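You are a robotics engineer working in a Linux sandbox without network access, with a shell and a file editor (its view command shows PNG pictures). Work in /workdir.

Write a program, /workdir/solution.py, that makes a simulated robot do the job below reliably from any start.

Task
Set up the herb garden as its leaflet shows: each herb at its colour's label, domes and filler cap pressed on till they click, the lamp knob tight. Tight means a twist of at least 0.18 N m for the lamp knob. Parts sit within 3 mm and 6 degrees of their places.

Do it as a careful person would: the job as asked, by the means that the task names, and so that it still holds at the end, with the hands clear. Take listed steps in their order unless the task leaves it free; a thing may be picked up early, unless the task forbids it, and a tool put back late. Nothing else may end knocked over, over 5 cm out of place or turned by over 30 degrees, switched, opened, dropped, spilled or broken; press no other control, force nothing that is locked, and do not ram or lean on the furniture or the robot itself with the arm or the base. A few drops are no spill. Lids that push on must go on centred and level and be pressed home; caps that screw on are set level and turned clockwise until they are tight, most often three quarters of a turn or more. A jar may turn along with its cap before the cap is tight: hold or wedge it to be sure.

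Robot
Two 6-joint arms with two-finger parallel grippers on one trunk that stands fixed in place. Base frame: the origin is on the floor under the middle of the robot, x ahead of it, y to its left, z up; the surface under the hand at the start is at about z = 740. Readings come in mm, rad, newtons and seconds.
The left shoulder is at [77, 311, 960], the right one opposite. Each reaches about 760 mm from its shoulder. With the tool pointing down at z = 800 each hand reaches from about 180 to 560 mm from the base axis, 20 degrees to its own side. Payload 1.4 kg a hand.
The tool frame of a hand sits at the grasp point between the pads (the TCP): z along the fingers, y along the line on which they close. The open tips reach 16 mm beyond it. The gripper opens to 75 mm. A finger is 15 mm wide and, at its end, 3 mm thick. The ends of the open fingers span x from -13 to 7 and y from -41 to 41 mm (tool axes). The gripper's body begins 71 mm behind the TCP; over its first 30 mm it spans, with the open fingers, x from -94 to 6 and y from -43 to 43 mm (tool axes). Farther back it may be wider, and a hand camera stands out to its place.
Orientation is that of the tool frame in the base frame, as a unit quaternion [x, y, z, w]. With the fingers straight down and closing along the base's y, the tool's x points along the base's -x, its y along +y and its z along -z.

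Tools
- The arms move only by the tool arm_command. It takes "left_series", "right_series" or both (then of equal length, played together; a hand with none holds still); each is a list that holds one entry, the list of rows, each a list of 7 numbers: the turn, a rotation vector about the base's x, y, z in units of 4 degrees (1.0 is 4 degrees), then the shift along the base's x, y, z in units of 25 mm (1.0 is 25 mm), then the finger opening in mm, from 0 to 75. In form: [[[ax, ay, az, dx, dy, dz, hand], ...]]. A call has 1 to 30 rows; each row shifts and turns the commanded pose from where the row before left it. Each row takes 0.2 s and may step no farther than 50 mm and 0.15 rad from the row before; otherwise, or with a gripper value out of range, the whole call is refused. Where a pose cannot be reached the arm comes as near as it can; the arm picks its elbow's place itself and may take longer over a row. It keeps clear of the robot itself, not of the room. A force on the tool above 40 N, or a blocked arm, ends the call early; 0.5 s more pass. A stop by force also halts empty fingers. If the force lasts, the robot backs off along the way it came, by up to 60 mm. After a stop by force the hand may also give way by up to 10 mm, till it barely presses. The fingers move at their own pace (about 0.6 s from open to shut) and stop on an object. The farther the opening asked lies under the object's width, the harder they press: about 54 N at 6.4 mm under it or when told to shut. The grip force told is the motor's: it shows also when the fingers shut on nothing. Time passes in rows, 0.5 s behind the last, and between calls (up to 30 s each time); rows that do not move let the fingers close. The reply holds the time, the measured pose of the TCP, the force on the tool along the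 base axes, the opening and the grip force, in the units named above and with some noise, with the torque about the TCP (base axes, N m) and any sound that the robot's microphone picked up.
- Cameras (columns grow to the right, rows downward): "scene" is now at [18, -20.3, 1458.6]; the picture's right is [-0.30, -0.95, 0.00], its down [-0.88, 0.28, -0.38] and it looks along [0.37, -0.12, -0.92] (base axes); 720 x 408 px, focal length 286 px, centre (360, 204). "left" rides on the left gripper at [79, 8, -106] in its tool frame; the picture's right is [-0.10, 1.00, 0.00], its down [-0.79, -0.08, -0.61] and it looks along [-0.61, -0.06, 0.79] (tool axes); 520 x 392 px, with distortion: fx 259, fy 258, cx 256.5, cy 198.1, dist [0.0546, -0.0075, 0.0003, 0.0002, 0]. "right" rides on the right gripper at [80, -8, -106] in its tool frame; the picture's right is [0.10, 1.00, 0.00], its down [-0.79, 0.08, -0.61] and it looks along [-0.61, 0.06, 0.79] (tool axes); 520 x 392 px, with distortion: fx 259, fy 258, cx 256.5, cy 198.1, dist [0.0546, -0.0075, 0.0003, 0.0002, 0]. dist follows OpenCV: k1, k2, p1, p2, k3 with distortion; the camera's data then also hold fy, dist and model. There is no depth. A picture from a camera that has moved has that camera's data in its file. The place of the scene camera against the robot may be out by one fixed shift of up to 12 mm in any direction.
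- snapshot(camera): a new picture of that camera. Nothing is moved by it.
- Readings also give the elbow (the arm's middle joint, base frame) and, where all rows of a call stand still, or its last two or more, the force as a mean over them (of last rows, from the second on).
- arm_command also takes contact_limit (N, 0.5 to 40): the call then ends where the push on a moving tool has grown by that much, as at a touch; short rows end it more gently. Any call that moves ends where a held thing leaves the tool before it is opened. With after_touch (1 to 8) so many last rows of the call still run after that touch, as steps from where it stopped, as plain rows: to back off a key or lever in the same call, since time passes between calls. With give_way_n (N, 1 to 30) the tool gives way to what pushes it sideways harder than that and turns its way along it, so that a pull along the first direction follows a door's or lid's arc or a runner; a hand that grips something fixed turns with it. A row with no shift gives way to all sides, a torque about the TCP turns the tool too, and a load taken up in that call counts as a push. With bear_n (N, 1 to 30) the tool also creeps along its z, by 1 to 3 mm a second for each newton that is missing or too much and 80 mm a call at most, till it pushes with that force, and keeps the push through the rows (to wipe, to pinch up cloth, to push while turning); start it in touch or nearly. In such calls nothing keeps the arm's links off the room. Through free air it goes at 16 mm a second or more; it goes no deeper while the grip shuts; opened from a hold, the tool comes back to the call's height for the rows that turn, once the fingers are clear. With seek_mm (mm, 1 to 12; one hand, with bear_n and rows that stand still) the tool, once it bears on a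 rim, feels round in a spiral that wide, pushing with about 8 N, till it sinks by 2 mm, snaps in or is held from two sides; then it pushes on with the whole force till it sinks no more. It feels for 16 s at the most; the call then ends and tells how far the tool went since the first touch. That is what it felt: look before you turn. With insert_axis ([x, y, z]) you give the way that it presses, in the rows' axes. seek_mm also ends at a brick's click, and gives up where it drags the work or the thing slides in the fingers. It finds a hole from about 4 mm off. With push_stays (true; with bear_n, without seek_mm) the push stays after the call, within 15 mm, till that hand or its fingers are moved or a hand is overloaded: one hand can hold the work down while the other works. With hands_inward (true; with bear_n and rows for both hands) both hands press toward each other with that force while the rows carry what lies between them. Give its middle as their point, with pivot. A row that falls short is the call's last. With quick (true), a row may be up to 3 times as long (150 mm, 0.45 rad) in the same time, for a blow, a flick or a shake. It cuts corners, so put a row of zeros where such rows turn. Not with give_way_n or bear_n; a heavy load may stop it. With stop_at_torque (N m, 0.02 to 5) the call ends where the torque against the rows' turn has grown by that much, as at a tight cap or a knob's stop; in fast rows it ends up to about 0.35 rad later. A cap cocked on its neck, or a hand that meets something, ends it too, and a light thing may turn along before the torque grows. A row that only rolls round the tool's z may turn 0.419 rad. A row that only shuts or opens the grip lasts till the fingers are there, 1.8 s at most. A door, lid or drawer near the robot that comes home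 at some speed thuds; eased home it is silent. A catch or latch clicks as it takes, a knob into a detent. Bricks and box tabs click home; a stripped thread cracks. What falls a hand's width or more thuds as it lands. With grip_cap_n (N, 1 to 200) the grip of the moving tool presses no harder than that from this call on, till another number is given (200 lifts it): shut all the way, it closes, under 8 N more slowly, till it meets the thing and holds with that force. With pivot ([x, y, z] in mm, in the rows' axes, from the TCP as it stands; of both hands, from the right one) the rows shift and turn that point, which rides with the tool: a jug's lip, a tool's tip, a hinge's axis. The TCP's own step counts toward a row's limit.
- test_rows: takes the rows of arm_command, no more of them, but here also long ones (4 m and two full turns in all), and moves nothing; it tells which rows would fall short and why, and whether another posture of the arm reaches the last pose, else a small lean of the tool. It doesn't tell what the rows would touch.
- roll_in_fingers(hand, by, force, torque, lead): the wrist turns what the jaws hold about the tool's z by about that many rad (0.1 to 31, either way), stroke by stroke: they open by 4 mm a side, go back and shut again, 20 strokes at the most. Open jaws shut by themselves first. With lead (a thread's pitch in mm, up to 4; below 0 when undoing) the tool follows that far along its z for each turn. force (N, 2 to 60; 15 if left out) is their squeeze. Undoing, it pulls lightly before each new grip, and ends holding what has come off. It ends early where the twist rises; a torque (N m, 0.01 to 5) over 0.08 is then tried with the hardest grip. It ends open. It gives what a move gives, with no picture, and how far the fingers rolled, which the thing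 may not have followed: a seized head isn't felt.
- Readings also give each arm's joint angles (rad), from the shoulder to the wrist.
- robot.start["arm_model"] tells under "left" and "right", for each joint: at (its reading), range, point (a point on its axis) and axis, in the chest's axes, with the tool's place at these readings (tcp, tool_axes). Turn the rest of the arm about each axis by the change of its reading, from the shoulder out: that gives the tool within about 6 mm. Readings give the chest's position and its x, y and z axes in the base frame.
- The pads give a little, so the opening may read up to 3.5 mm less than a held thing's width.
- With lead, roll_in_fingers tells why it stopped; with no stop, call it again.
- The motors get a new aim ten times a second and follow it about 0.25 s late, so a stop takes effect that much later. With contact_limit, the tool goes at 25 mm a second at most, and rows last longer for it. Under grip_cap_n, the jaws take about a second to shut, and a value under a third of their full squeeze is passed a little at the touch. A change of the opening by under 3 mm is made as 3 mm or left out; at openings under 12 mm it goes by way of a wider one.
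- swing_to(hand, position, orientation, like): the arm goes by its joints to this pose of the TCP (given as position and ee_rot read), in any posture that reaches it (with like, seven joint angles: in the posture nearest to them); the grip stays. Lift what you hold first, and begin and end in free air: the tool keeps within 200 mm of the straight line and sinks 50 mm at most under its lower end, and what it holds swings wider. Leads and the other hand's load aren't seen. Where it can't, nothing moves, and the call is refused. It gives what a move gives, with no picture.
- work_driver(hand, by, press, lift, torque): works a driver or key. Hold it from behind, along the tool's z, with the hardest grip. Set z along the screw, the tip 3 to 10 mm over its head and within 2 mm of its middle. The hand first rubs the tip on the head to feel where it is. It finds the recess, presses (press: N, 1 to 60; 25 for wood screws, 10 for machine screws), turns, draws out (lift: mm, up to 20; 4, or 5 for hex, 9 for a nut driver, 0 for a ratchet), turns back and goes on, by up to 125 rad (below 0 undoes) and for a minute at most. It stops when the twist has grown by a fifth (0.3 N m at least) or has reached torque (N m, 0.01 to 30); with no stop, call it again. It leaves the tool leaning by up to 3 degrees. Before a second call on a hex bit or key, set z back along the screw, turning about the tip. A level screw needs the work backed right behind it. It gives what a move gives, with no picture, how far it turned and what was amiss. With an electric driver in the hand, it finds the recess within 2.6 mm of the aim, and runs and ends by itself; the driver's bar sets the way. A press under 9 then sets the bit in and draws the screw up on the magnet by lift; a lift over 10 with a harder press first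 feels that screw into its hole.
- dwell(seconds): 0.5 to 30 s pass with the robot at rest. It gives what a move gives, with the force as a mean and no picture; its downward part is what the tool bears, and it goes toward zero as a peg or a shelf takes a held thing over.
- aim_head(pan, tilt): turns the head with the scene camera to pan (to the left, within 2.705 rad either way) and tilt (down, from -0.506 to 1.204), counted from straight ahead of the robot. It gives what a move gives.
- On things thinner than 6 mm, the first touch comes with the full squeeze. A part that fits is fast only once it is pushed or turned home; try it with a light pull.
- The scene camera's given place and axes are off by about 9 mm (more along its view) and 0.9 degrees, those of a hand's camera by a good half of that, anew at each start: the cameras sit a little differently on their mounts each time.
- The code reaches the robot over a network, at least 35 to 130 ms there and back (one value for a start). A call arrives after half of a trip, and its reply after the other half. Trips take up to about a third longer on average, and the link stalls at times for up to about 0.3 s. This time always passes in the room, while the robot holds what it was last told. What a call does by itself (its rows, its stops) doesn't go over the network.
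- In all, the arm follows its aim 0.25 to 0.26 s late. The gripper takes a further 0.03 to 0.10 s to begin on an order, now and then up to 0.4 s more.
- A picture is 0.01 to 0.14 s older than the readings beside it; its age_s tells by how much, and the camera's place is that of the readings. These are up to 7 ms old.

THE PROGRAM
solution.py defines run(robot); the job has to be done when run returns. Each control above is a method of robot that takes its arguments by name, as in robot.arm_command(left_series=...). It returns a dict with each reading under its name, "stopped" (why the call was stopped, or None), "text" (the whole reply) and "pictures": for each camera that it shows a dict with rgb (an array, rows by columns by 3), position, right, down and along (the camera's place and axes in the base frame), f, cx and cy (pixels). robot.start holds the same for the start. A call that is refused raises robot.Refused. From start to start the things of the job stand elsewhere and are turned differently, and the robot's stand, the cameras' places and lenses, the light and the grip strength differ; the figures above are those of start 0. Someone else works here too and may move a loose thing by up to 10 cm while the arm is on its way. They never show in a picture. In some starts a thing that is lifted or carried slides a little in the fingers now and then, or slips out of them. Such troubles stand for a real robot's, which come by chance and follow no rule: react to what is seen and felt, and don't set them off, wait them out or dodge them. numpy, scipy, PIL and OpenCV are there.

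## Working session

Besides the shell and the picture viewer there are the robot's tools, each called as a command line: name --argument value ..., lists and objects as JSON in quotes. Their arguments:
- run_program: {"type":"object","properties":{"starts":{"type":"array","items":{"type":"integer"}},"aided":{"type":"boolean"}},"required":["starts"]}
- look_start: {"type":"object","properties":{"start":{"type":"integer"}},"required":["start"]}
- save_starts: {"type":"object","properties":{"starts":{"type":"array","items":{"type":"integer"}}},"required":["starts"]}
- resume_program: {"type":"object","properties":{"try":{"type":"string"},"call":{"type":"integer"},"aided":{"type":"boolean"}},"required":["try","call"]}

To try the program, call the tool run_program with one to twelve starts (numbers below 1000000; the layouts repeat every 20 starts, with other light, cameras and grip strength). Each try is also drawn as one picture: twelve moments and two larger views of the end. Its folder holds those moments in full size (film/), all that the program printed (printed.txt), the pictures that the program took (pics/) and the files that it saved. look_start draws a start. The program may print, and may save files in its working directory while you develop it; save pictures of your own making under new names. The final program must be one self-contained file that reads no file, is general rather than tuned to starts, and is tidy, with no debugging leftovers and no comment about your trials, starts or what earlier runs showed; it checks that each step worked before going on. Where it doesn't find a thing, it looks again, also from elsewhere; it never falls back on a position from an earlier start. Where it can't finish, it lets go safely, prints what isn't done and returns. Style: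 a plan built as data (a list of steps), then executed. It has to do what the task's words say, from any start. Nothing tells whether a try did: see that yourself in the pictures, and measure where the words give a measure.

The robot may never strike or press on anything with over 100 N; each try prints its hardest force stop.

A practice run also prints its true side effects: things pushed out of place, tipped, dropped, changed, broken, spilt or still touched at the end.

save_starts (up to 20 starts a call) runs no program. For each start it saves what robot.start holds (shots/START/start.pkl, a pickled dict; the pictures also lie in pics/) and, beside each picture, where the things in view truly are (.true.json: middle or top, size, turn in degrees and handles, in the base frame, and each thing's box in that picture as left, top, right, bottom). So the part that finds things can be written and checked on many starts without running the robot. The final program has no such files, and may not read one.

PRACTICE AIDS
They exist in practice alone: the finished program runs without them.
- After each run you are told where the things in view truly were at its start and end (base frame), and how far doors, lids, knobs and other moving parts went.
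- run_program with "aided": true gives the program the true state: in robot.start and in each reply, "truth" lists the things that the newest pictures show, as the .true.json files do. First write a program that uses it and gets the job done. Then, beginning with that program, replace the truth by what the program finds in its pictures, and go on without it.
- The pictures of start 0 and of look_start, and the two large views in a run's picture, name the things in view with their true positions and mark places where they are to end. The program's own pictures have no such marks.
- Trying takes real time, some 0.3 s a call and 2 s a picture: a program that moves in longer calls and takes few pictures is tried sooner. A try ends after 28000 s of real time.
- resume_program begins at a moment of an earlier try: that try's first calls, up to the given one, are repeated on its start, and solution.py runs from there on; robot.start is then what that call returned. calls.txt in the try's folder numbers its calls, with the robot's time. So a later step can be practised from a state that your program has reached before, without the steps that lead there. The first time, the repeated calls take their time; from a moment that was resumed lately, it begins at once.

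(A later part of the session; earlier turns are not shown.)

```bash
cd /workdir; cat src/e_arm.py
```

```text
from c_chain import *

# ---------------------------------------------------------------- moving a soft arm

STIFFNESS = np.array([80.0, 80, 80, 10, 10, 10])          # N m per rad
SLACK = np.array([5.5, 11, 6, 5, 5, 5]) / 1000            # rad by which a joint trails its aim
PLAY = np.array([2, 0.9, 0, 0, 0.5, 0.4]) / 1000          # rad by which it trails its reading
FLAWS = np.diag(np.repeat([0.03, 3, 0.02, 3], [6, 3, 3, 3]))
UNSTEADY = np.diag(np.repeat([0.9, 0.004], 3))            # what steady flaws leave unexplained of the tool's pose


class Trouble(Exception):
    """A step did not go as it should."""


class Stopped(Trouble):
    """The robot ended a move early."""


class Arm:
    """Poses are true ones. They come from the joints by a chain whose flaws are learnt from the hand's camera,
    plus the error that the last picture still showed."""

    def __init__(self, robot, side):
        self.robot, self.side, self.sign = robot, side, 1 if side == "left" else -1
        self.chain, self.ideal, self.doubt = Chain(robot.start, side), Chain(robot.start, side), FLAWS ** 2
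        self.q = self.ideal.rest
        self.error, self.way, self.lead = np.zeros(6), np.zeros(6, int), np.outer([0, 1, -1], SLACK)
        self.read(robot.start)
        self.aim, self.opening = self.pose, 75
        self.mount = inverse(self.pose) @ Picture(robot.start["pictures"][side]).told
        self.held = self.grasp = None
        self.heard = ""

    def read(self, reply):
        angles = np.array(reply[self.side + "_joint angles"])[self.chain.real]
        self.q = np.clip(self.q, angles - PLAY, angles + PLAY)
        self.width, self.force = reply[self.side + "_grip_width"], np.array(reply[self.side + "_contact_force"])
        self.torque = np.array(reply[self.side + "_ft_torque"])

    @property
    def pose(self):
        return nudged(self.chain.forward(self.q)[0], self.error)

    def spread(self):
        """How far the tool's pose may be out."""
        slopes = self.chain.bending(self.q)
        return np.linalg.cholesky(slopes @ self.doubt @ slopes.T + UNSTEADY ** 2)

    def learn(self, q, true_pose):
        """Takes in where the tool was seen at these joint angles; a surprise counts for less."""
        slopes, miss = self.chain.bending(q), between(self.chain.forward(q)[0], true_pose)
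        known = slopes @ self.doubt @ slopes.T
        surprise = miss @ np.linalg.solve(known + UNSTEADY ** 2, miss)
        gain = self.doubt @ slopes.T @ np.linalg.inv(known + UNSTEADY ** 2 * (1 + surprise / 3))
        self.chain.bend(gain @ miss)
        self.doubt = self.doubt - gain @ slopes @ self.doubt + (FLAWS / 300) ** 2

    def correct(self, true_pose):
        self.learn(self.q, true_pose)
        self.error = between(self.chain.forward(self.q)[0], true_pose)

    def as_read(self, poses):
        poses = np.array(poses)
        poses[..., :3, 3] -= self.error[:3]
        poses[..., :3, :3] = spin(-self.error[3:]) @ poses[..., :3, :3]
        return poses

    def reaches(self, poses, spare=0):
        """Which of these poses are in reach, with so many mm to spare."""
        poses = self.as_read(poses)
        poses[..., :2, 3] += spare * unit(poses[..., :2, 3] - self.chain.points[0, :2])
        q, miss = self.chain.solve(poses, self.chain.rest)
        return (miss < 0.5) & np.all((q > self.chain.low + 0.005 * spare) & (q < self.chain.high - 0.005 * spare), -1)

    def leaning(self, poses):
        """The poses, leant back toward the shoulder as far as it takes to reach them."""
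        leans = np.radians(np.arange(0, 36, 3))
        axes = [np.cross(np.r_[unit(T[:2, 3] - self.chain.points[0, :2]), 0], UP) for T in poses]
        tries = np.array([[nudged(T, np.r_[0, 0, 0, lean * axis]) for lean in leans] for T, axis in zip(poses, axes)])
        least = self.reaches(tries.reshape(-1, 4, 4), 4).reshape(len(poses), -1).argmax(1)
        eased = np.max(least - np.abs(np.subtract.outer(range(len(poses)), range(len(poses)))), 1)
        return list(tries[np.arange(len(poses)), eased])

    def play(self, aims, rest=1, **options):
        """Commands these poses one after the other."""
        rows = []
        for aim in aims:
            step = between(self.aim, aim)
            n = int(max(np.linalg.norm(step[:3]) / 48, np.linalg.norm(step[3:]) / 0.145)) + 1
            rows += [[*(np.degrees(step[3:]) / 4 / n).tolist(), *(step[:3] / 25 / n).tolist(), float(self.opening)]] * n
            self.aim = aim
        rows += [[0.0] * 6 + [float(self.opening)]] * rest
        for first in range(0, len(rows), 30):
            reply = self.robot.arm_command(**{self.side + "_series": [rows[first:first + 30]]}, **options)
            self.read(reply)
            self.heard += reply["text"]
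            if self.held:
                self.held.pose = self.pose @ self.grasp
            if reply["stopped"]:
                self.aim = self.ideal.forward(self.q + self.lead[self.way, range(6)])[0]
                raise Stopped(f"the {self.side} arm stopped: {reply['stopped']}")

    def follow(self, poses, loads=None, rest=1, **options):
        """One pose a row, each joint led by its friction; loads are what the tool is to exert (N, N m)."""
        self.error = self.error * np.exp(-(apart(self.pose, poses[-1]) / 80) ** 2)
        path, miss = self.chain.solve(self.as_read(poses), self.q)
        if miss.max() > 3:
            raise Trouble(f"the {self.side} arm does not reach")
        aims, turning = [], self.q.copy()
        for k, q in enumerate(path):
            ahead = path[min(k + 1, len(path) - 1)] - turning
            moves = np.abs(ahead) > 0.0008
            self.way, turning = np.where(moves, np.sign(ahead), self.way).astype(int), np.where(moves, q, turning)
            aims.append(q + self.lead[self.way, range(6)])
            if loads is not None:
                aims[-1] += (loads[k] * np.repeat([0.001, 1], 3)) @ self.chain.forward(path[k])[1] / STIFFNESS
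        self.play(self.ideal.forward(np.array(aims))[0], rest, **options)
        return path[-1] - self.q

    def line(self, goal, pace):
        """Poses on the straight way to the goal, at most `pace` mm apart, easing in at the end."""
        start = self.pose
        step = between(start, goal)
        n = int(max(np.linalg.norm(step[:3]), 250 * np.linalg.norm(step[3:])) / pace * 1.4) + 1
        return [nudged(start, step * (1 - (1 - k / n) ** 1.4)) for k in range(1, n + 1)]

    def glide(self, poses):
        """Follows poses through free air, and learns from where the joints come to rest."""
        short = np.clip(self.follow(poses), -0.012, 0.012)
        self.lead[1:] += np.where(self.way == [[1], [-1]], 0.6, 0.3) * short
        middle, half = self.lead[1:].mean(0), np.clip((self.lead[1] - self.lead[-1]) / 2, 0.5 * SLACK, 2.2 * SLACK)
        self.lead = middle + np.outer([0, 1, -1], half)

    def settle(self, goal, within, pace=12, point=(0, 0, 0), tries=3):
        """Goes to the goal, till the given point of the tool is within so many mm of its place."""
        for _ in range(tries):
            miss = carry(self.pose, point) - carry(goal, point)
            if np.hypot(*miss[:2]) < within and abs(miss[2]) < 0.6 + within and np.linalg.norm(between(self.pose, goal)[3:]) < 0.01 + 0.01 * within:
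                break
            self.glide(self.line(goal, pace))

    def fingers(self, opening, squeeze=None):
        self.opening = opening
        self.play([], 2, **({"grip_cap_n": squeeze} if squeeze else {}))
```

```bash
cd /workdir; cat src/f_bench.py
```

```text
from d_sight import *
from e_arm import *

# ---------------------------------------------------------------- what stands where

REGION = np.array([(300.0, -420), (690, 420)])
HEAD_VIEWS = [(0, 0.95), (0.35, 1.15), (-0.35, 1.15)]
HAND_VIEWS = [((350, 200, 245), 12, 0), ((380, 230, 175), 8, 75), ((470, 220, 200), 15, 30)]
PARKED = (300, 370, 275)
SLIDE = np.diag([1, 0.4, 3, *np.radians([1.0, 4.0, 1.0])])     # how a part may shift between fingers that close along y


class Bench:
    """The things on the table, kept up from pictures."""

    def __init__(self, robot):
        self.robot, self.things, self.level = robot, [], TABLE
        self.arms = [Arm(robot, side) for side in ("left", "right")]
        self.herbs = self.extent = self.home = self.site = self.picture = None

    def named(self, name):
        return [thing for thing in self.things if thing.name == name]

    def one(self, name):
        return self.named(name)[0]

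    def group(self, thing):
        """The thing and all that is built onto it."""
        return [thing] + [member for other in self.things if other.host is thing for member in self.group(other)]

    def standing(self, but=()):
        return [thing for thing in self.things if not (thing.lost or thing in but or any(thing is arm.held for arm in self.arms))]

    def snap(self, camera):
        reply = self.robot.snapshot(camera=camera)
        for arm in self.arms:
            arm.heard += reply["text"]
        self.picture = Picture(reply["pictures"][camera])
        return self.picture

    def spot(self, arm, place, tilt=0):
        """The tool's pose at a place given for the left hand, as a height over the table."""
        return pose(np.multiply(place, (1, arm.sign, 1)) + self.level * UP, pointing(0, tilt))

    def find(self, picture, name, region, known, screens=(), wanted=1):
        """Upright things of this name in the picture that aren't among the known ones, the clearest first."""
        kind, rated = KIT[name], []
        for shape in [kind.shape] + [MAST_IN_STAND] * (name == "mast"):
            for score, T in search(picture, shape, kind.folds, pose(self.level * UP), *region, wanted + 1):
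                thing = Thing(name, T, shape)
                if score > 0.2 and not any(other.covers(thing) for other in known if other.kind.count):
                    free = Freedom([thing], loose(4, 0, 0, 8 * bool(kind.folds)))
                    share, count = fit([(picture, [thing], screens)], [free], (5, 3), (2, 2), placed=False)[thing]
                    rated.append((score + share * count / (count + 4), Thing(name, thing.pose)))
        found = []
        for merit, thing in sorted(rated, key=lambda pair: -pair[0]):
            if merit > 0.9 and len(found) < wanted and not any(other.covers(thing) for other in found):
                found.append(thing)
        return found

    def lacking(self):
        return [name for name, kind in KIT.items() if len(self.named(name)) < kind.count]

    def gather(self, picture, screens=()):
        """Adds the parts that are still lacking."""
        for name in self.lacking():
            for thing in self.find(picture, name, REGION, self.things, screens, KIT[name].count - len(self.named(name))):
                self.things.append(thing)
                if name in STANDS_IN:
                    thing.stand = Thing(STANDS_IN[name], thing.pose)
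                    self.things.append(thing.stand)

    def calibrate(self, arm, shots):
        """Finds how the camera sits on the hand, from the fingers in these (picture, opening)."""
        views = [(picture, [Thing("finger", pose((0, side * width / 2, 0)), FINGERS[side]) for side in (1, -1)],
                  [Thing("hand", np.eye(4), BODY)]) for picture, width in shots]
        pictures = [picture for picture, _ in shots]
        for picture in pictures:
            picture.pose = arm.mount
        mount = Freedom(pictures, loose(4, 4, 0.5, 0.5), arm.mount[:3, 3])
        scatter(views[0], mount, 1)
        fit(views, [mount], (6, 5, 4), (3, 2, 2), placed=False)
        arm.mount = pictures[0].pose

    def adjust(self, views):
        """Sets the cameras and the things right together."""
        stands = [thing.stand for thing in self.things]
        groups = [[thing] + [thing.stand] * bool(thing.stand) for thing in self.things if thing not in stands]
        fit(views, [Freedom([picture, *hand], loose(8, 8, 2, 2), picture.pose[:3, 3]) for picture, _, hand in views]
            + [Freedom(group, loose(6, 0, 0, 4 * bool(group[0].kind.folds))) for group in groups], (5, 4, 3), (3, 2, 2))
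        points = np.vstack([carry(thing.pose, thing.shape.points) for thing in self.things if thing.kind.count])
        self.extent = np.array([points.min(0), points.max(0)])[:, :2]

    def add_mat(self, views):
        """Takes the rim of the mat, on whose middle the kit lies, as a landmark if it shows."""
        mat, rated = Thing("mat", np.eye(4)), []
        views = [(picture, [mat], self.things + hand) for picture, _, hand in views]
        for offset in itertools.product((-7, 3), repeat=2):
            mat.pose = pose((*self.extent.mean(0) + offset, self.level), about("z", yaw_of(self.one("tank").pose)))
            fit(views, [Freedom([mat], loose(5, 0, 0, 2))], (6, 5, 4), (3, 2))
            merit = np.mean([np.prod(Outline(*view, True).agreement()[mat]) for view in views])
            rated.append((merit, mat.pose))
        mat.pose = best(rated)
        print("  mat", [round(m) for m, _ in rated])
        if max(merit for merit, _ in rated) > 30:
            self.things.append(mat)

    def survey(self):
        """Finds all the parts, how the hands' cameras sit, and how the arms err."""
        for arm in self.arms:
            arm.glide(arm.line(self.spot(arm, PARKED), 35))
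        for pan, tilt in HEAD_VIEWS:
            self.robot.aim_head(pan=pan, tilt=tilt)
            scene = self.snap("scene")
            if self.things:
                refit((scene, self.things, []), Freedom([scene], loose(5, 5, 1, 1), scene.pose[:3, 3]), (0, 1))
            self.gather(scene)
            if not self.lacking():
                break
        if len(self.things) < 3:
            raise Trouble("the kit is not to be seen")
        views, stops = [(scene, self.things, [])], []
        for arm in self.arms:
            shots = []
            for place, tilt, opening in HAND_VIEWS:
                arm.opening = opening
                arm.glide(arm.line(self.spot(arm, place, tilt), 35))
                arm.fingers(opening)
                shots.append((self.snap(arm.side), arm.width, arm.q, arm.pose))
            arm.glide(arm.line(self.spot(arm, PARKED), 35))
            self.calibrate(arm, [shot[:2] for shot in shots])
            for picture, width, q, tool in shots:
                picture.pose, hand = tool @ arm.mount, hand_parts(tool, width)
                shares = refit((picture, self.things, hand), Freedom([picture, *hand], loose(8, 8, 2.5, 2.5), picture.pose[:3, 3]), (1, 1.5, 2))
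                print("  view", round(share_of(shares, self.things, 200)[0], 2), between(tool, picture.pose @ inverse(arm.mount)) * np.repeat([1, 57], 3))
                self.gather(picture, hand)
                views.append((picture, self.things, hand))
                stops.append((arm, q, tool, picture))
        if self.lacking():
            raise Trouble("not found: " + ", ".join(self.lacking()))
        self.adjust(views)
        self.add_mat(views)
        self.adjust(views)
        self.read_labels(scene)
        shift = np.mean([between(picture.pose @ inverse(arm.mount), tool)[:3] for arm, _, tool, picture in stops], 0)
        move(self.things, pose(shift))
        self.level, self.extent = self.level + shift[2], self.extent + shift[:2]
        for arm, q, _, picture in stops:
            arm.learn(q, pose(shift) @ picture.pose @ inverse(arm.mount))
        self.home = self.one("tank").pose
        self.site = pose(self.one("deck").pose[:3, 3] + (4, 0, 0), self.home[:3, :3])

    def read_labels(self, picture):
        """Which herb belongs in which hole."""
        deck = self.one("deck")
        spots = np.array([(x + dx, y + dy, DECK_TOP) for x, y in LABELS for dx in (-2, 0, 2) for dy in range(-15, 16, 3)])
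        seen = hues(picture.sample(picture.project(carry(deck.pose, spots)))).reshape(len(LABELS), -1, 3)[..., 1:].mean(1)
        seen = unit(seen - hues(GREY)[1:])
        self.herbs = max(itertools.permutations(HERBS),
                         key=lambda order: np.sum(seen * unit(hues([HERBS[herb] for herb in order])[:, 1:] - hues(GREY)[1:])))
        deck.shape = Shape(deck_solids(self.herbs))

    def freedom(self, thing):
        """How a thing that is in focus may be out."""
        turn = 1.5 * bool(thing.kind.folds)
        if thing.in_stand:
            return Freedom([thing], loose(0.7, 0, 1, turn), thing.pose[:3, 3])
        play = 0.5 * bool(thing.host)
        return Freedom(self.group(thing), loose(1.5, play, play, turn))

    def find_again(self, thing, screens, share):
        """Looks round a thing that shows badly, and moves it to where it shows clearly better."""
        group, was = self.group(thing), thing.pose
        others = self.standing(group)
        view, rated = (self.picture, group, others + screens), [(max(0.6, share + 0.3), was)]
        if not thing.in_stand:
            rated.append((share_of(refit(view, Freedom(group, loose(4, 0, 0, 4 * bool(thing.kind.folds))), (0, 2)), group)[0], thing.pose))
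        for found in self.find(self.picture, thing.name, np.clip(was[:2, 3] + [[-130], [130]], *REGION), others, screens):
            if not (thing.stand and np.linalg.norm(between(thing.stand.pose, found.pose)[:3]) < 25):
                turn = yaw_of(was) - yaw_of(found.pose)
                move(group, found.pose @ pose(turn=about("z", (turn, 0, 180 * round(turn / 180))[thing.kind.folds])) @ inverse(thing.pose))
                rated.append((share_of(fit([view], [self.freedom(thing)], (3, 2)), group)[0], thing.pose))
        move(group, best(rated) @ inverse(thing.pose))
        if apart(was, thing.pose) > 1: print("  moved", thing.name, round(share, 2), [round(m, 2) for m, _ in rated], between(was, thing.pose)[:3])

    def align(self, arm, hand, landmarks, focus, placed):
        """Sets the hand right by the landmarks, then all that its picture shows together."""
        picture, things, held = self.picture, self.standing(), [arm.held] if arm.held else []
        camera = Freedom([picture, *hand, *held], arm.spread(), arm.pose[:3, 3])
        refit((picture, landmarks, self.standing(landmarks) + hand + held), camera, (0, 1.5, 4), -0.15)
        shares, freedoms = Outline(picture, things, hand + held, True).agreement(), []
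        for thing in (thing for thing in things if not thing.host and thing is not placed):
            share, count = share_of(shares, self.group(thing))
            if thing.kind.count and (share < 0.5 and count > 8 if thing is focus else share < 0.2 and count > 30):
                self.find_again(thing, hand + held, share)
            if thing is not focus and count > 8:
                freedoms.append(Freedom(self.group(thing), loose(0.5, 0, 0, 0.3 * bool(thing.kind.folds))))
        sought = [self.freedom(focus)] if focus else []
        sought += [Freedom([placed], loose(0.5, 2, 1.5, 2 * bool(placed.kind.folds)))] if placed else []
        shares = fit([(picture, things + held, hand)], [camera, *sought, *freedoms], (4, 3, 2, 2))
        for free in freedoms:
            free.go(0.2 * free.moved)
        return shares

    def look(self, arm, focus=None, placed=None):
        """Sets the arm, what it holds and the thing in focus right by a picture from the hand; a part just placed
        may lie any way. Tells how well each thing shows, and at how many points."""
        picture, things, held = self.snap(arm.side), self.standing(), [arm.held] if arm.held else []
        picture.pose, hand = arm.pose @ arm.mount, hand_parts(arm.pose, arm.width)
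        movers, rated = [picture, *hand, *held, *things], []
        were = [mover.pose for mover in movers]
        for doubted in ([], self.group(focus)) if focus else [[]]:
            put(movers, were)
            shares = self.align(arm, hand, self.standing(doubted), focus, placed)
            rated.append((share_of(shares, things, 200)[0], (shares, [mover.pose for mover in movers])))
            if rated[0][0] > 0.68:
                break
        shares, poses = best(rated)
        put(movers, poses)
        arm.correct(picture.pose @ inverse(arm.mount))
        if held and not arm.held.shape.clear:
            slide = Freedom(held, np.kron(np.eye(2), about("z", yaw_of(arm.pose))) @ SLIDE, carry(arm.pose, PAD))
            refit((picture, held, things + hand), slide, (0, 2), 0.15, 0.55)
            arm.grasp = inverse(arm.pose) @ arm.held.pose
        return shares
```

```bash
cd /workdir; cat src/g_way.py src/i_job.py
```

```text
from f_bench import *

# ---------------------------------------------------------------- keeping clear

class Relief:
    """How high things stand over the bench, each widened by some margins. Round the kit other things may stand."""
    CELL, CORNER, CELLS, MARGINS = 2.0, np.array([120.0, -560]), (360, 560), np.array([0, 2, 4, 6, 10, 16])

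    def __init__(self, bench, without=()):
        x, y = np.indices(self.CELLS) * self.CELL + self.CORNER[:, None, None]
        low, high = bench.extent
        aside = np.clip(2 * (np.maximum(y - high[1], low[1] - y) - 25), 0, 110)
        height = (bench.level + np.where(x > high[0] + 50, 290, aside)).astype(np.float32)
        tops = []
        for thing in bench.things:
            if thing not in without:
                upward = thing.shape.normals @ thing.pose[2, :3] > 0.2
                tops += list(carry(thing.pose, thing.shape.points)[thing.shape.faces[upward]])
        built = np.zeros_like(height)
        for face in sorted(tops, key=lambda face: face[:, 2].max()):
            cells = np.round((face[:, :2] - self.CORNER) / self.CELL).astype(np.int32)
            cv2.fillConvexPoly(built, cells[:, ::-1].copy(), float(face[:, 2].max()))
        discs = [cv2.getStructuringElement(cv2.MORPH_ELLIPSE, (margin + 1, margin + 1)) for margin in self.MARGINS]
        self.heights = np.dstack([cv2.dilate(np.maximum(height, built), disc) for disc in discs])

    def under(self, poses, points):
        """The height of each point at each pose, and the widened heights under it."""
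        poses = np.asarray(poses, np.float32)
        at = points.astype(np.float32) @ poses[:, :3, :3].swapaxes(1, 2) + poses[:, None, :3, 3]
        cells = np.clip(np.round((at[..., :2] - self.CORNER) / self.CELL).astype(int), 0, np.subtract(self.CELLS, 1))
        return at[..., 2], self.heights[cells[..., 0], cells[..., 1]]

    def room(self, poses, points):
        """How many mm the points keep clear at each pose. What lies just under the lowest of them is harmless."""
        z, heights = self.under(poses, points)
        heights -= 8 * (heights < z.min(1)[:, None, None])
        return np.minimum(z[..., None] - heights, self.MARGINS).max(2).min(1)

    def lift(self, poses, points):
        """How much higher each pose has to be to keep well clear."""
        z, heights = self.under(poses, points)
        return np.maximum((heights[..., -1] - z).max(1) + self.MARGINS[-1], 0)


def travel(bench, arm, goal):
    """Up, over all that is in the way, and to the goal or as low over it as keeps well clear."""
    points = hand_points(max(arm.width, arm.opening))
    if arm.held:
        points = np.r_[points, carry(arm.grasp, arm.held.shape.skin(8))]
    start, relief = arm.pose, Relief(bench, [arm.held])
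    step = between(start, goal)
    shares = np.linspace(0, 1, int(max(np.linalg.norm(step[:2]), 200 * np.linalg.norm(step[3:])) / 10) + 2)
    way = [nudged(start, step * share) for share in shares]
    z = np.array([T[2, 3] for T in way])
    safe = maximum_filter1d(z + relief.lift(way, points) - step[2] * shares, 5) + step[2] * shares
    safe = np.minimum(np.maximum.accumulate(safe), np.maximum.accumulate(safe[::-1])[::-1])
    corners = [start] + [raised(T, height) for T, height in zip(way, safe - z)]
    steps = np.array([between(a, b) for a, b in zip(corners, corners[1:])])
    length = np.r_[0, np.cumsum(np.linalg.norm(steps * [1, 1, 1.5, 250, 250, 250], axis=1) + 1e-6)]
    n = int(length[-1] / (20 if arm.held else 28) * 1.25) + 2
    time = np.arange(1, n + 1) / n
    marks = np.interp(length[-1] * (time - 0.1 * np.sin(2 * np.pi * time)), length, np.arange(len(length)) - 1e-9)
    arm.glide(arm.leaning([nudged(corners[int(mark)], steps[int(mark)] * (mark - int(mark))) for mark in marks]))


def park(bench, arm):
    if np.linalg.norm(between(arm.pose, bench.spot(arm, PARKED))[:3]) > 60:
        travel(bench, arm, bench.spot(arm, PARKED))


# ---------------------------------------------------------------- choosing a grasp

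TILTS, YAWS = np.arange(0, 46, 3), np.arange(-90, 91, 15)


def gripping(tips, yaw, tilt):
    """The tool in a part's frame: the pads on its upright axis, the fingertips down to that height."""
    turn = pointing(yaw, tilt)
    lowest = min((turn @ (x, 0, TIP[2]))[2] for x in FINGER[-1, 1:3])
    return pose([*-(turn @ PAD)[:2], tips - lowest], turn)


def strain(arm, relief, tools, width, lift):
    """What speaks against each of these poses: being out of reach, or close to things."""
    tools = np.array(tools)
    cost, good = np.full(len(tools), np.inf), arm.reaches(tools, 12) & arm.reaches(raised(tools, lift), 6)
    if good.any():
        room = relief.room(tools[good], hand_points(width))
        facing = np.degrees(np.arctan2(*(tools[good, :2, 3] - arm.chain.points[0, :2]).T[::-1]))
        twist = np.abs((np.array([yaw_of(T) for T in tools[good]]) - facing / 2 + 180) % 360 - 180)
        cost[good] = np.where(room > 1, 60 / np.maximum(room, 1) + 0.04 * twist, np.inf)
    return cost


def choose_grasp(bench, thing, goal, rise):
    """The arm, the tool's pose on the thing, the thing's width there, and the goal turned as suits a round thing."""
    kind, relief, best = thing.kind, Relief(bench, [thing]), (np.inf,)
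    turns = (0, 180) if kind.folds else YAWS - yaw_of(thing.pose)
    holds = [(yaw + turn, width) for yaw, width in kind.widths.items() for turn in turns]
    turned = goal if kind.folds else goal @ pose(turn=about("z", yaw_of(thing.pose) - yaw_of(goal)))
    for arm in (arm for arm in bench.arms if not arm.held):
        taking, leaving = np.zeros((2, len(holds), len(TILTS)))
        tools = np.array([[pose((kind.hold, 0, 0)) @ gripping(kind.tips, yaw, tilt) for tilt in TILTS] for yaw, _ in holds])
        for k, (_, width) in enumerate(holds):
            taking[k] = strain(arm, relief, thing.pose @ tools[k], width + 16, 40)
            leaving[k] = strain(arm, relief, turned @ tools[k], width + 8, rise)
        cost = taking[:, None] + leaving + 0.25 * np.abs(TILTS - 8)
        if kind.folds:
            cost[~np.eye(len(holds), dtype=bool)] = np.inf
        i, j, k = np.unravel_index(cost.argmin(), cost.shape)
        if cost[i, j, k] < best[0]:
            best = (cost[i, j, k], arm, tools[i, k], holds[i][1], turned @ pose(turn=about("z", holds[j][0] - holds[i][0])))
    if best[0] == np.inf:
        raise Trouble(f"no hand can bring the {thing.name} to its place")
    return best[1:]
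from h_skills import *

# ---------------------------------------------------------------- the job


@dataclasses.dataclass
class Joint:
    """How a part goes onto its host. It enters `depth` mm above its seat, aimed to `within` mm, and may be pushed in
    with `push` N while it is held. rest is where it settles under its own weight, if that differs from the seat."""
    part: str
    seat: np.ndarray
    depth: float
    within: float
    push: float = 6
    clicks: bool = False
    host: str = "tank"
    rest: np.ndarray = None


def make_room(bench):
    """Changes the tank's and the deck's places, so that both hands reach all of the tank."""
    tank, deck, behind = bench.one("tank"), bench.one("deck"), pose((178, 0, 0))
    holder, _ = take(bench, deck, raised(bench.site @ behind, tank.kind.height), 0)
    travel(bench, holder, pose((0, holder.sign * 215, 0)) @ holder.pose)
    if apart(tank.pose, bench.site) > 15:
        draw_tank(bench, bench.site)
    put_down(bench, holder, tank.pose @ behind)


def seated(bench, arm, part, host, rest):
    """Whether a part that has just been let go is seen to rest in its place."""
    share, count = bench.look(arm, host, part)[part]
    miss = inverse(host.pose @ rest) @ part.pose
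    print(" placed", part.name, round(share, 2), count, miss[:3, 3], round(lean_of(miss), 1))
    return count < 20 or part.shape.clear or (share > 0.25 and np.linalg.norm(miss[:3, 3]) < 3.5 and lean_of(miss) < 6)


def build(bench, joint):
    host = bench.one(joint.host)
    goal = host.pose @ joint.seat
    name = bench.herbs[HOLES.index(tuple(joint.seat[:2, 3]))] if joint.part == "plug" else joint.part
    part = min((thing for thing in bench.named(name) if not thing.host), key=lambda thing: np.linalg.norm(between(thing.pose, goal)[:2]))
    half_turn = part.kind.folds == 2 and abs(yaw_of(inverse(goal) @ part.pose)) > 90
    arm, turned = take(bench, part, goal @ pose(turn=about("z", 180 * half_turn)), joint.depth + 15)
    seat = joint.seat @ pose(turn=(inverse(goal) @ turned)[:3, :3])
    rest = seat if joint.rest is None else joint.rest
    if name == "deck":
        host.shape = TANK_IN_SHADE
    arm.heard = ""
    insert(bench, arm, host, seat, joint.depth, joint.within, joint.push)
    let_go(arm, min(part.kind.height - part.kind.tips + 8, 30))
    if not seated(bench, arm, part, host, rest):
        raise Trouble(f"the {name} is not in its place")
    if name == "deck":
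        move(bench.group(host), lying(part.pose, bench.level) @ inverse(host.pose))
    part.host, part.pose = host, host.pose @ rest
    for force in (24, 36) if joint.clicks else ():
        if "snap" not in arm.heard:
            press(bench, arm, part, force)
    if joint.clicks and "snap" not in arm.heard:
        part.host = None
        raise Trouble(f"the {name} does not click")


PLAN = [
    ("find the parts", Bench.survey),
    ("draw the tank within reach", make_room),
    ("filter into the tank", build, Joint("filter", pose((*FILTER_POCKET, FLOOR)), 11.7, 0.6, push=24)),
    ("pump into the tank", build, Joint("pump", pose((*PUMP_POCKET, FLOOR)), 10, 0.6, push=13)),
    ("deck onto the tank", build, Joint("deck", pose((0, 0, 51)), 7, 0.6)),
    ("filler cap pressed on", build, Joint("cap", pose((*FILLER, 55)), 8, 0.5, push=0, clicks=True)),
    *[("basket into the deck", build, Joint("basket", pose((*hole, 25)), 38, 1.5)) for hole in HOLES],
    *[("herb at its label", build, Joint("plug", pose((*hole, 28.7)), 44, 1.2, push=3)) for hole in HOLES],
    *[("dome pressed on", build, Joint("dome", pose((*hole, 65.8)), 7, 0.6, push=0, clicks=True)) for hole in HOLES],
    ("mast into its socket", build, Joint("mast", pose((*SOCKET, 12)), 44, 0.5, push=24)),
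    ("lamp onto the mast", build, Joint("lamp", pose((0, 0, 147.6)), 18, 0.5, rest=pose((-1.3, 0, 143.2), about("y", -3.3)))),
    ("knob onto its screw", build, Joint("knob", pose((85.8, 0, 24.4), about("y", 2.3)), 8, 0.5, push=3, host="lamp")),
    ("knob tight", lambda bench: screw(bench, bench.one("knob"))),
    ("garden back to the tank's place", lambda bench: push_tank(bench, bench.home)),
]


def attempt(bench, words, action, *arguments):
    """Does one step. After a trouble it frees the hands, looks round and begins the step again."""
    for count in range(5):
        try:
            if count and bench.home is not None:
                clear_hands(bench)
                bench.take_stock()
            action(bench, *arguments)
            return True
        except (Trouble, bench.robot.Refused) as trouble:
            print(f"{words}: {trouble}")
    return False


def run(robot):
    bench = Bench(robot)
    undone = list(itertools.dropwhile(lambda step: attempt(bench, *step), PLAN))
    attempt(bench, "hands clear", clear_hands)
    print("not done: " + "; ".join(step[0] for step in undone) if undone else "the herb garden is set up")
```

```bash
cd /workdir; cat src/h_skills.py
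```

```text
from g_way import *

# ---------------------------------------------------------------- handling parts

DRAG = 3.0                                                # N that it takes to slide the empty tank
PECKS = np.array([(0, 0), (1, 0), (-1, 0), (0, 1), (0, -1), (2, 0), (-2, 0), (1, 1), (-1, -1), (1, -1), (-1, 1)]) * (1.7, 1.2)
TIGHT = 0.3                                               # N m, well over what is asked: the reading is rough


def downward(forces):
    return np.outer(forces, [0, 0, -1, 0, 0, 0])


def only(bench, arm):
    """Gets the other hand out of the way."""
    for other in bench.arms:
        if other is not arm and not other.held:
            park(bench, other)


def servo(bench, arm, goal, focus, within, point=TIP, looks=3):
    """Moves and looks by turns till that point of the tool is at its place; goal() follows what is seen."""
    for _ in range(looks):
        was = focus.pose
        arm.settle(goal(), within, point=point, tries=2)
        bench.look(arm, focus)
        if apart(was, focus.pose) > 10:
            raise Trouble(f"the {focus.name} has moved")
        miss = carry(arm.pose, point) - carry(goal(), point)
        if np.hypot(*miss[:2]) < within + 0.3 and abs(miss[2]) < 1 + within:
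            break
    if np.linalg.norm(miss) > within + 7:
        raise Trouble(f"the {arm.side} hand does not get to the {focus.name}")


def take(bench, thing, goal, rise, lift=24):
    """Picks a thing up in a way that suits its goal. Gives the arm, and the goal turned as suits the arm."""
    kind = thing.kind
    for _ in range(4):
        arm, tool, width, turned = choose_grasp(bench, thing, goal, rise)
        only(bench, arm)
        arm.opening, planned = width + 16, thing.pose
        over = kind.height - kind.tips + 10
        back = over * UP if over < 45 else about("z", yaw_of(tool)) @ (-45, 0, 10)
        travel(bench, arm, thing.pose @ pose(back) @ tool)
        if bench.look(arm, thing)[thing][0] < 0.35:
            raise Trouble(f"the {thing.name} is gone")
        if apart(planned, thing.pose) > 15:
            continue
        arm.settle(thing.pose @ pose(back) @ tool, 2.5, tries=2)
        servo(bench, arm, lambda: thing.pose @ tool, thing, 1.2)
        arm.fingers(0, kind.squeeze)
        if abs(arm.width - width) > 4.5:
            raise Trouble(f"the fingers missed the {thing.name}")
        closing = unit(arm.pose[:3, 1] * (1, 1, 0))
        thing.pose = pose(closing * (closing @ (carry(arm.pose, PAD) - carry(thing.pose, (kind.hold, 0, 0))))) @ thing.pose
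        bench.look(arm, thing)
        arm.held, arm.grasp = thing, inverse(arm.pose) @ thing.pose
        arm.glide(arm.line(raised(arm.pose, lift), 6))
        return arm, turned
    raise Trouble(f"the {thing.name} keeps moving")


def let_go(arm, rise):
    """Opens the fingers a little and draws them up."""
    arm.held = None
    arm.fingers(min(arm.width + 11, 75))
    arm.glide(arm.leaning(arm.line(raised(arm.pose, rise), 8)))


def put_down(bench, arm, place, depth=0):
    """Sets the held part on the mat, or into a stand of that depth."""
    part = arm.held
    travel(bench, arm, raised(place, depth + 12) @ inverse(arm.grasp))
    for height in (depth + 4, depth + 4, -1.5):
        bench.look(arm)
        arm.follow(arm.line(raised(place, height) @ inverse(arm.grasp), 4))
    part.pose = lying(part.pose, bench.level)
    let_go(arm, min(part.kind.height - part.kind.tips + 8, 30))
    bench.look(arm, part)


def insert(bench, arm, host, seat, depth, within, push):
    """Brings the held part into its seat on the host, which it enters from so many mm above."""
    part = arm.held

    def goal(height, aside=(0, 0)):
        return pose(about("z", yaw_of(arm.pose)) @ (*aside, height)) @ host.pose @ seat @ inverse(arm.grasp)

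    def height():
        return part.pose[2, 3] - (host.pose @ seat)[2, 3]

    for _ in range(3):
        was = host.pose
        travel(bench, arm, goal(depth + 12))
        if share_of(bench.look(arm, host), bench.group(host))[0] < 0.3:
            raise Trouble(f"the {host.name} is gone")
        if apart(was, host.pose) < 15:
            break
    for aside in PECKS:
        servo(bench, arm, lambda: goal(depth + 3, aside), host, within, arm.grasp[:3, 3])
        arm.follow(arm.line(goal(max(depth - 6, -1), aside), 3))
        bench.look(arm, host)
        if height() < depth - 3:
            break
        arm.glide(arm.line(goal(depth + 3, aside), 4))
    else:
        raise Trouble(f"the {part.name} does not go in")
    for load in (load for load in (0, 3, 6, 9, 13, 18, 24) if load <= push):
        if height() < 1.2:
            break
        way = arm.line(goal(-1.5), 5)
        arm.follow(way + way[-1:], downward([0] * len(way) + [load]))
        bench.look(arm, host)
    arm.follow([raised(arm.pose, -0.5)] * 2)


def press(bench, arm, part, force):
    """Presses on a part with the shut fingertips, harder and harder, till it clicks or the force is reached."""
    turn = arm.pose[:3, :3]
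    tip = min((np.array([x, 0, TIP[2]]) for x in FINGER[-1, 1:3]), key=lambda corner: (turn @ corner)[2])

    def goal(height):
        return pose(carry(part.pose, (part.kind.height + height) * UP) - turn @ tip, turn)

    arm.settle(goal(10), 3, tries=1)
    arm.fingers(0, 10)
    servo(bench, arm, lambda: goal(6), part.host, 1.2)
    arm.follow(arm.line(goal(-1), 3), rest=0)
    load = 4
    with contextlib.suppress(Stopped):
        while load < force and "snap" not in arm.heard:
            load += 4
            arm.follow([goal(-2)] * 2, downward([load - 2, load]))
            print("   pressed", load, arm.force, between(goal(0), arm.pose)[:3], "snap" in arm.heard)
        arm.follow([goal(-2)] * 3, downward(load * np.array([0.6, 0.3, 0])), rest=0)
    arm.follow(arm.leaning([goal(5), goal(15), goal(25)]))


def draw_tank(bench, goal):
    """Draws the empty tank over the mat by its front wall."""
    tank = bench.one("tank")
    arm, _ = take(bench, tank, goal, 30, lift=2)
    tool = inverse(arm.grasp)
    for _ in range(8):
        step = between(tank.pose, goal)
        if np.hypot(*step[:2]) < 4:
            break
        way = arm.line(raised(nudged(goal, -step * [1, 1, 0, 0, 0, 1] * max(0, 1 - 70 / np.hypot(*step[:2]))), 2) @ tool, 10)
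        arm.follow(way, [np.r_[DRAG * unit(step[:2]), 0, 0, 0, 0]] * len(way))
        bench.look(arm)
    arm.follow(arm.line(lying(tank.pose, bench.level) @ inverse(arm.grasp), 4))
    tank.pose = lying(tank.pose, bench.level)
    let_go(arm, 30)
    bench.look(arm, tank)
    park(bench, arm)


def push_tank(bench, goal):
    """Pushes the tank away over the mat, with the back of an open finger flat on its front wall."""
    tank = bench.one("tank")
    arm = min(bench.arms, key=lambda arm: abs(tank.pose[1, 3] - arm.chain.points[0, 1]))
    turn = about("y", -9) @ pointing(-90 * arm.sign, 0)
    tool = pose((-TANK[0], 0, 50) - turn @ (-8, 42.5 * arm.sign, 0), turn)
    only(bench, arm)
    arm.opening, load = 75, 2.5 * DRAG
    travel(bench, arm, tank.pose @ pose((-25, 0, 0)) @ tool)
    bench.look(arm, tank)
    servo(bench, arm, lambda: tank.pose @ pose((-6, 0, 0)) @ tool, tank, 1.5)
    for _ in range(16):
        step = between(tank.pose, goal) * [1, 1, 0, 0, 0, 1]
        left = step[:3] @ tank.pose[:3, 0]
        if left < 2.5:
            break
        aim = nudged(tank.pose, step * min(0.6 + 2 / left, 30 / left, 1))
        way = arm.line(aim @ tool, 5)
        arm.follow(way, [np.r_[load * tank.pose[:3, 0], 0, 0, 0]] * len(way))
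        short = (aim @ tool - arm.pose)[:3, 3] @ tank.pose[:3, 0]
        load = np.clip(load + 0.1 * short, 0, 12)
        move(bench.group(tank), aim @ pose((-short, 0, 0)) @ inverse(tank.pose))
        if share_of(bench.look(arm, tank), bench.group(tank))[0] < 0.4:
            break
        print("   pushed", left, short, load, between(tank.pose, goal) * np.repeat([1, 57.3], 3))
    arm.follow(arm.line(tank.pose @ pose((-30, 0, 0)) @ tool, 6))
    bench.look(arm, tank)
    park(bench, arm)
    if apart(tank.pose, goal) > 25:
        raise Trouble("the tank is not back in its place")


def screw(bench, knob):
    """Turns the knob clockwise, stroke by stroke, till two strokes in a row end at the torque."""
    lamp, yaws, tilt = knob.host, np.arange(120, -121, -6), 30

    def hold(yaw):
        axis = knob.pose @ pose(turn=about("z", -yaw_of(knob.pose)))
        return axis @ gripping(knob.kind.tips, yaw, tilt)

    arm, yaws = max(((arm, yaws[arm.reaches([hold(yaw) for yaw in yaws], 16)]) for arm in bench.arms), key=lambda pair: len(pair[1]))
    if len(yaws) < 6:
        raise Trouble("the knob is out of reach")
    only(bench, arm)
    arm.opening, stops = 42, 0
    travel(bench, arm, raised(hold(yaws[0]), 25))
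    bench.look(arm, lamp)
    for stroke in range(60):
        servo(bench, arm, lambda: hold(yaws[0]), lamp, 2, PAD, 2)
        arm.fingers(0, knob.kind.squeeze)
        if abs(arm.width - knob.kind.widths[0]) > 4.5:
            raise Trouble("the fingers missed the knob")
        try:
            arm.follow([hold(yaw) for yaw in yaws[1:]], downward(np.linspace(1.5, 0, len(yaws) - 1)), stop_at_torque=TIGHT)
            stops = 0
        except Stopped as stop:
            print(stop)
            stops += 1
        print("   stroke", stroke, yaws[0], round(yaw_of(arm.pose)), arm.force, 100 * arm.torque, arm.width, "knob", (inverse(lamp.pose) @ knob.pose)[:3, 3], "lamp", np.degrees(spin_of(lamp.pose)))
        arm.fingers(42)
        if stops or stroke % 3 == 2:
            bench.look(arm, lamp, knob)
        if stops == 2:
            return arm.glide(arm.leaning(arm.line(raised(arm.pose, 35), 8)))
        arm.glide([hold(yaw) for yaw in np.linspace(yaw_of(arm.pose), yaws[0], len(yaws) * 2 // 3)])
    raise Trouble("the knob does not get tight")


def free_place(bench, arm):
    """The nearest place where the held part can be left, and how deep it goes in there."""
    part, relief = arm.held, Relief(bench, [arm.held])
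    stands = [stand for stand in bench.named(STANDS_IN.get(part.name))
              if not any(other.kind.count and other.covers(stand) for other in bench.standing())]
    low, high = bench.extent
    places = [stand.pose[:2, 3] for stand in stands] or list(np.mgrid[low[0] + 20:high[0]:12, low[1] + 20:high[1] - 10:12].reshape(2, -1).T)
    places.sort(key=lambda place: np.linalg.norm(place - part.pose[:2, 3]))
    for place in places:
        T = pose((*place, bench.level), about("z", 180 * round(yaw_of(part.pose) / 180) if stands and part.kind.folds else yaw_of(part.pose)))
        clear = stands or relief.lift([T], part.shape.skin(8))[0] < relief.MARGINS[-1] + 1
        if clear and strain(arm, relief, [T @ inverse(arm.grasp)], arm.width + 11, 30)[0] < np.inf:
            return T, stands[0].kind.height if stands else 0
    raise Trouble(f"there is no room for the {part.name}")


def clear_hands(bench):
    """Puts down what is held, and parks the hands."""
    for arm in bench.arms:
        if arm.held and arm.width > min(arm.held.kind.widths.values()) / 2 and arm.held.name != "tank":
            put_down(bench, arm, *free_place(bench, arm))
        if arm.opening == 0:
            let_go(arm, 15)
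        park(bench, arm)
```

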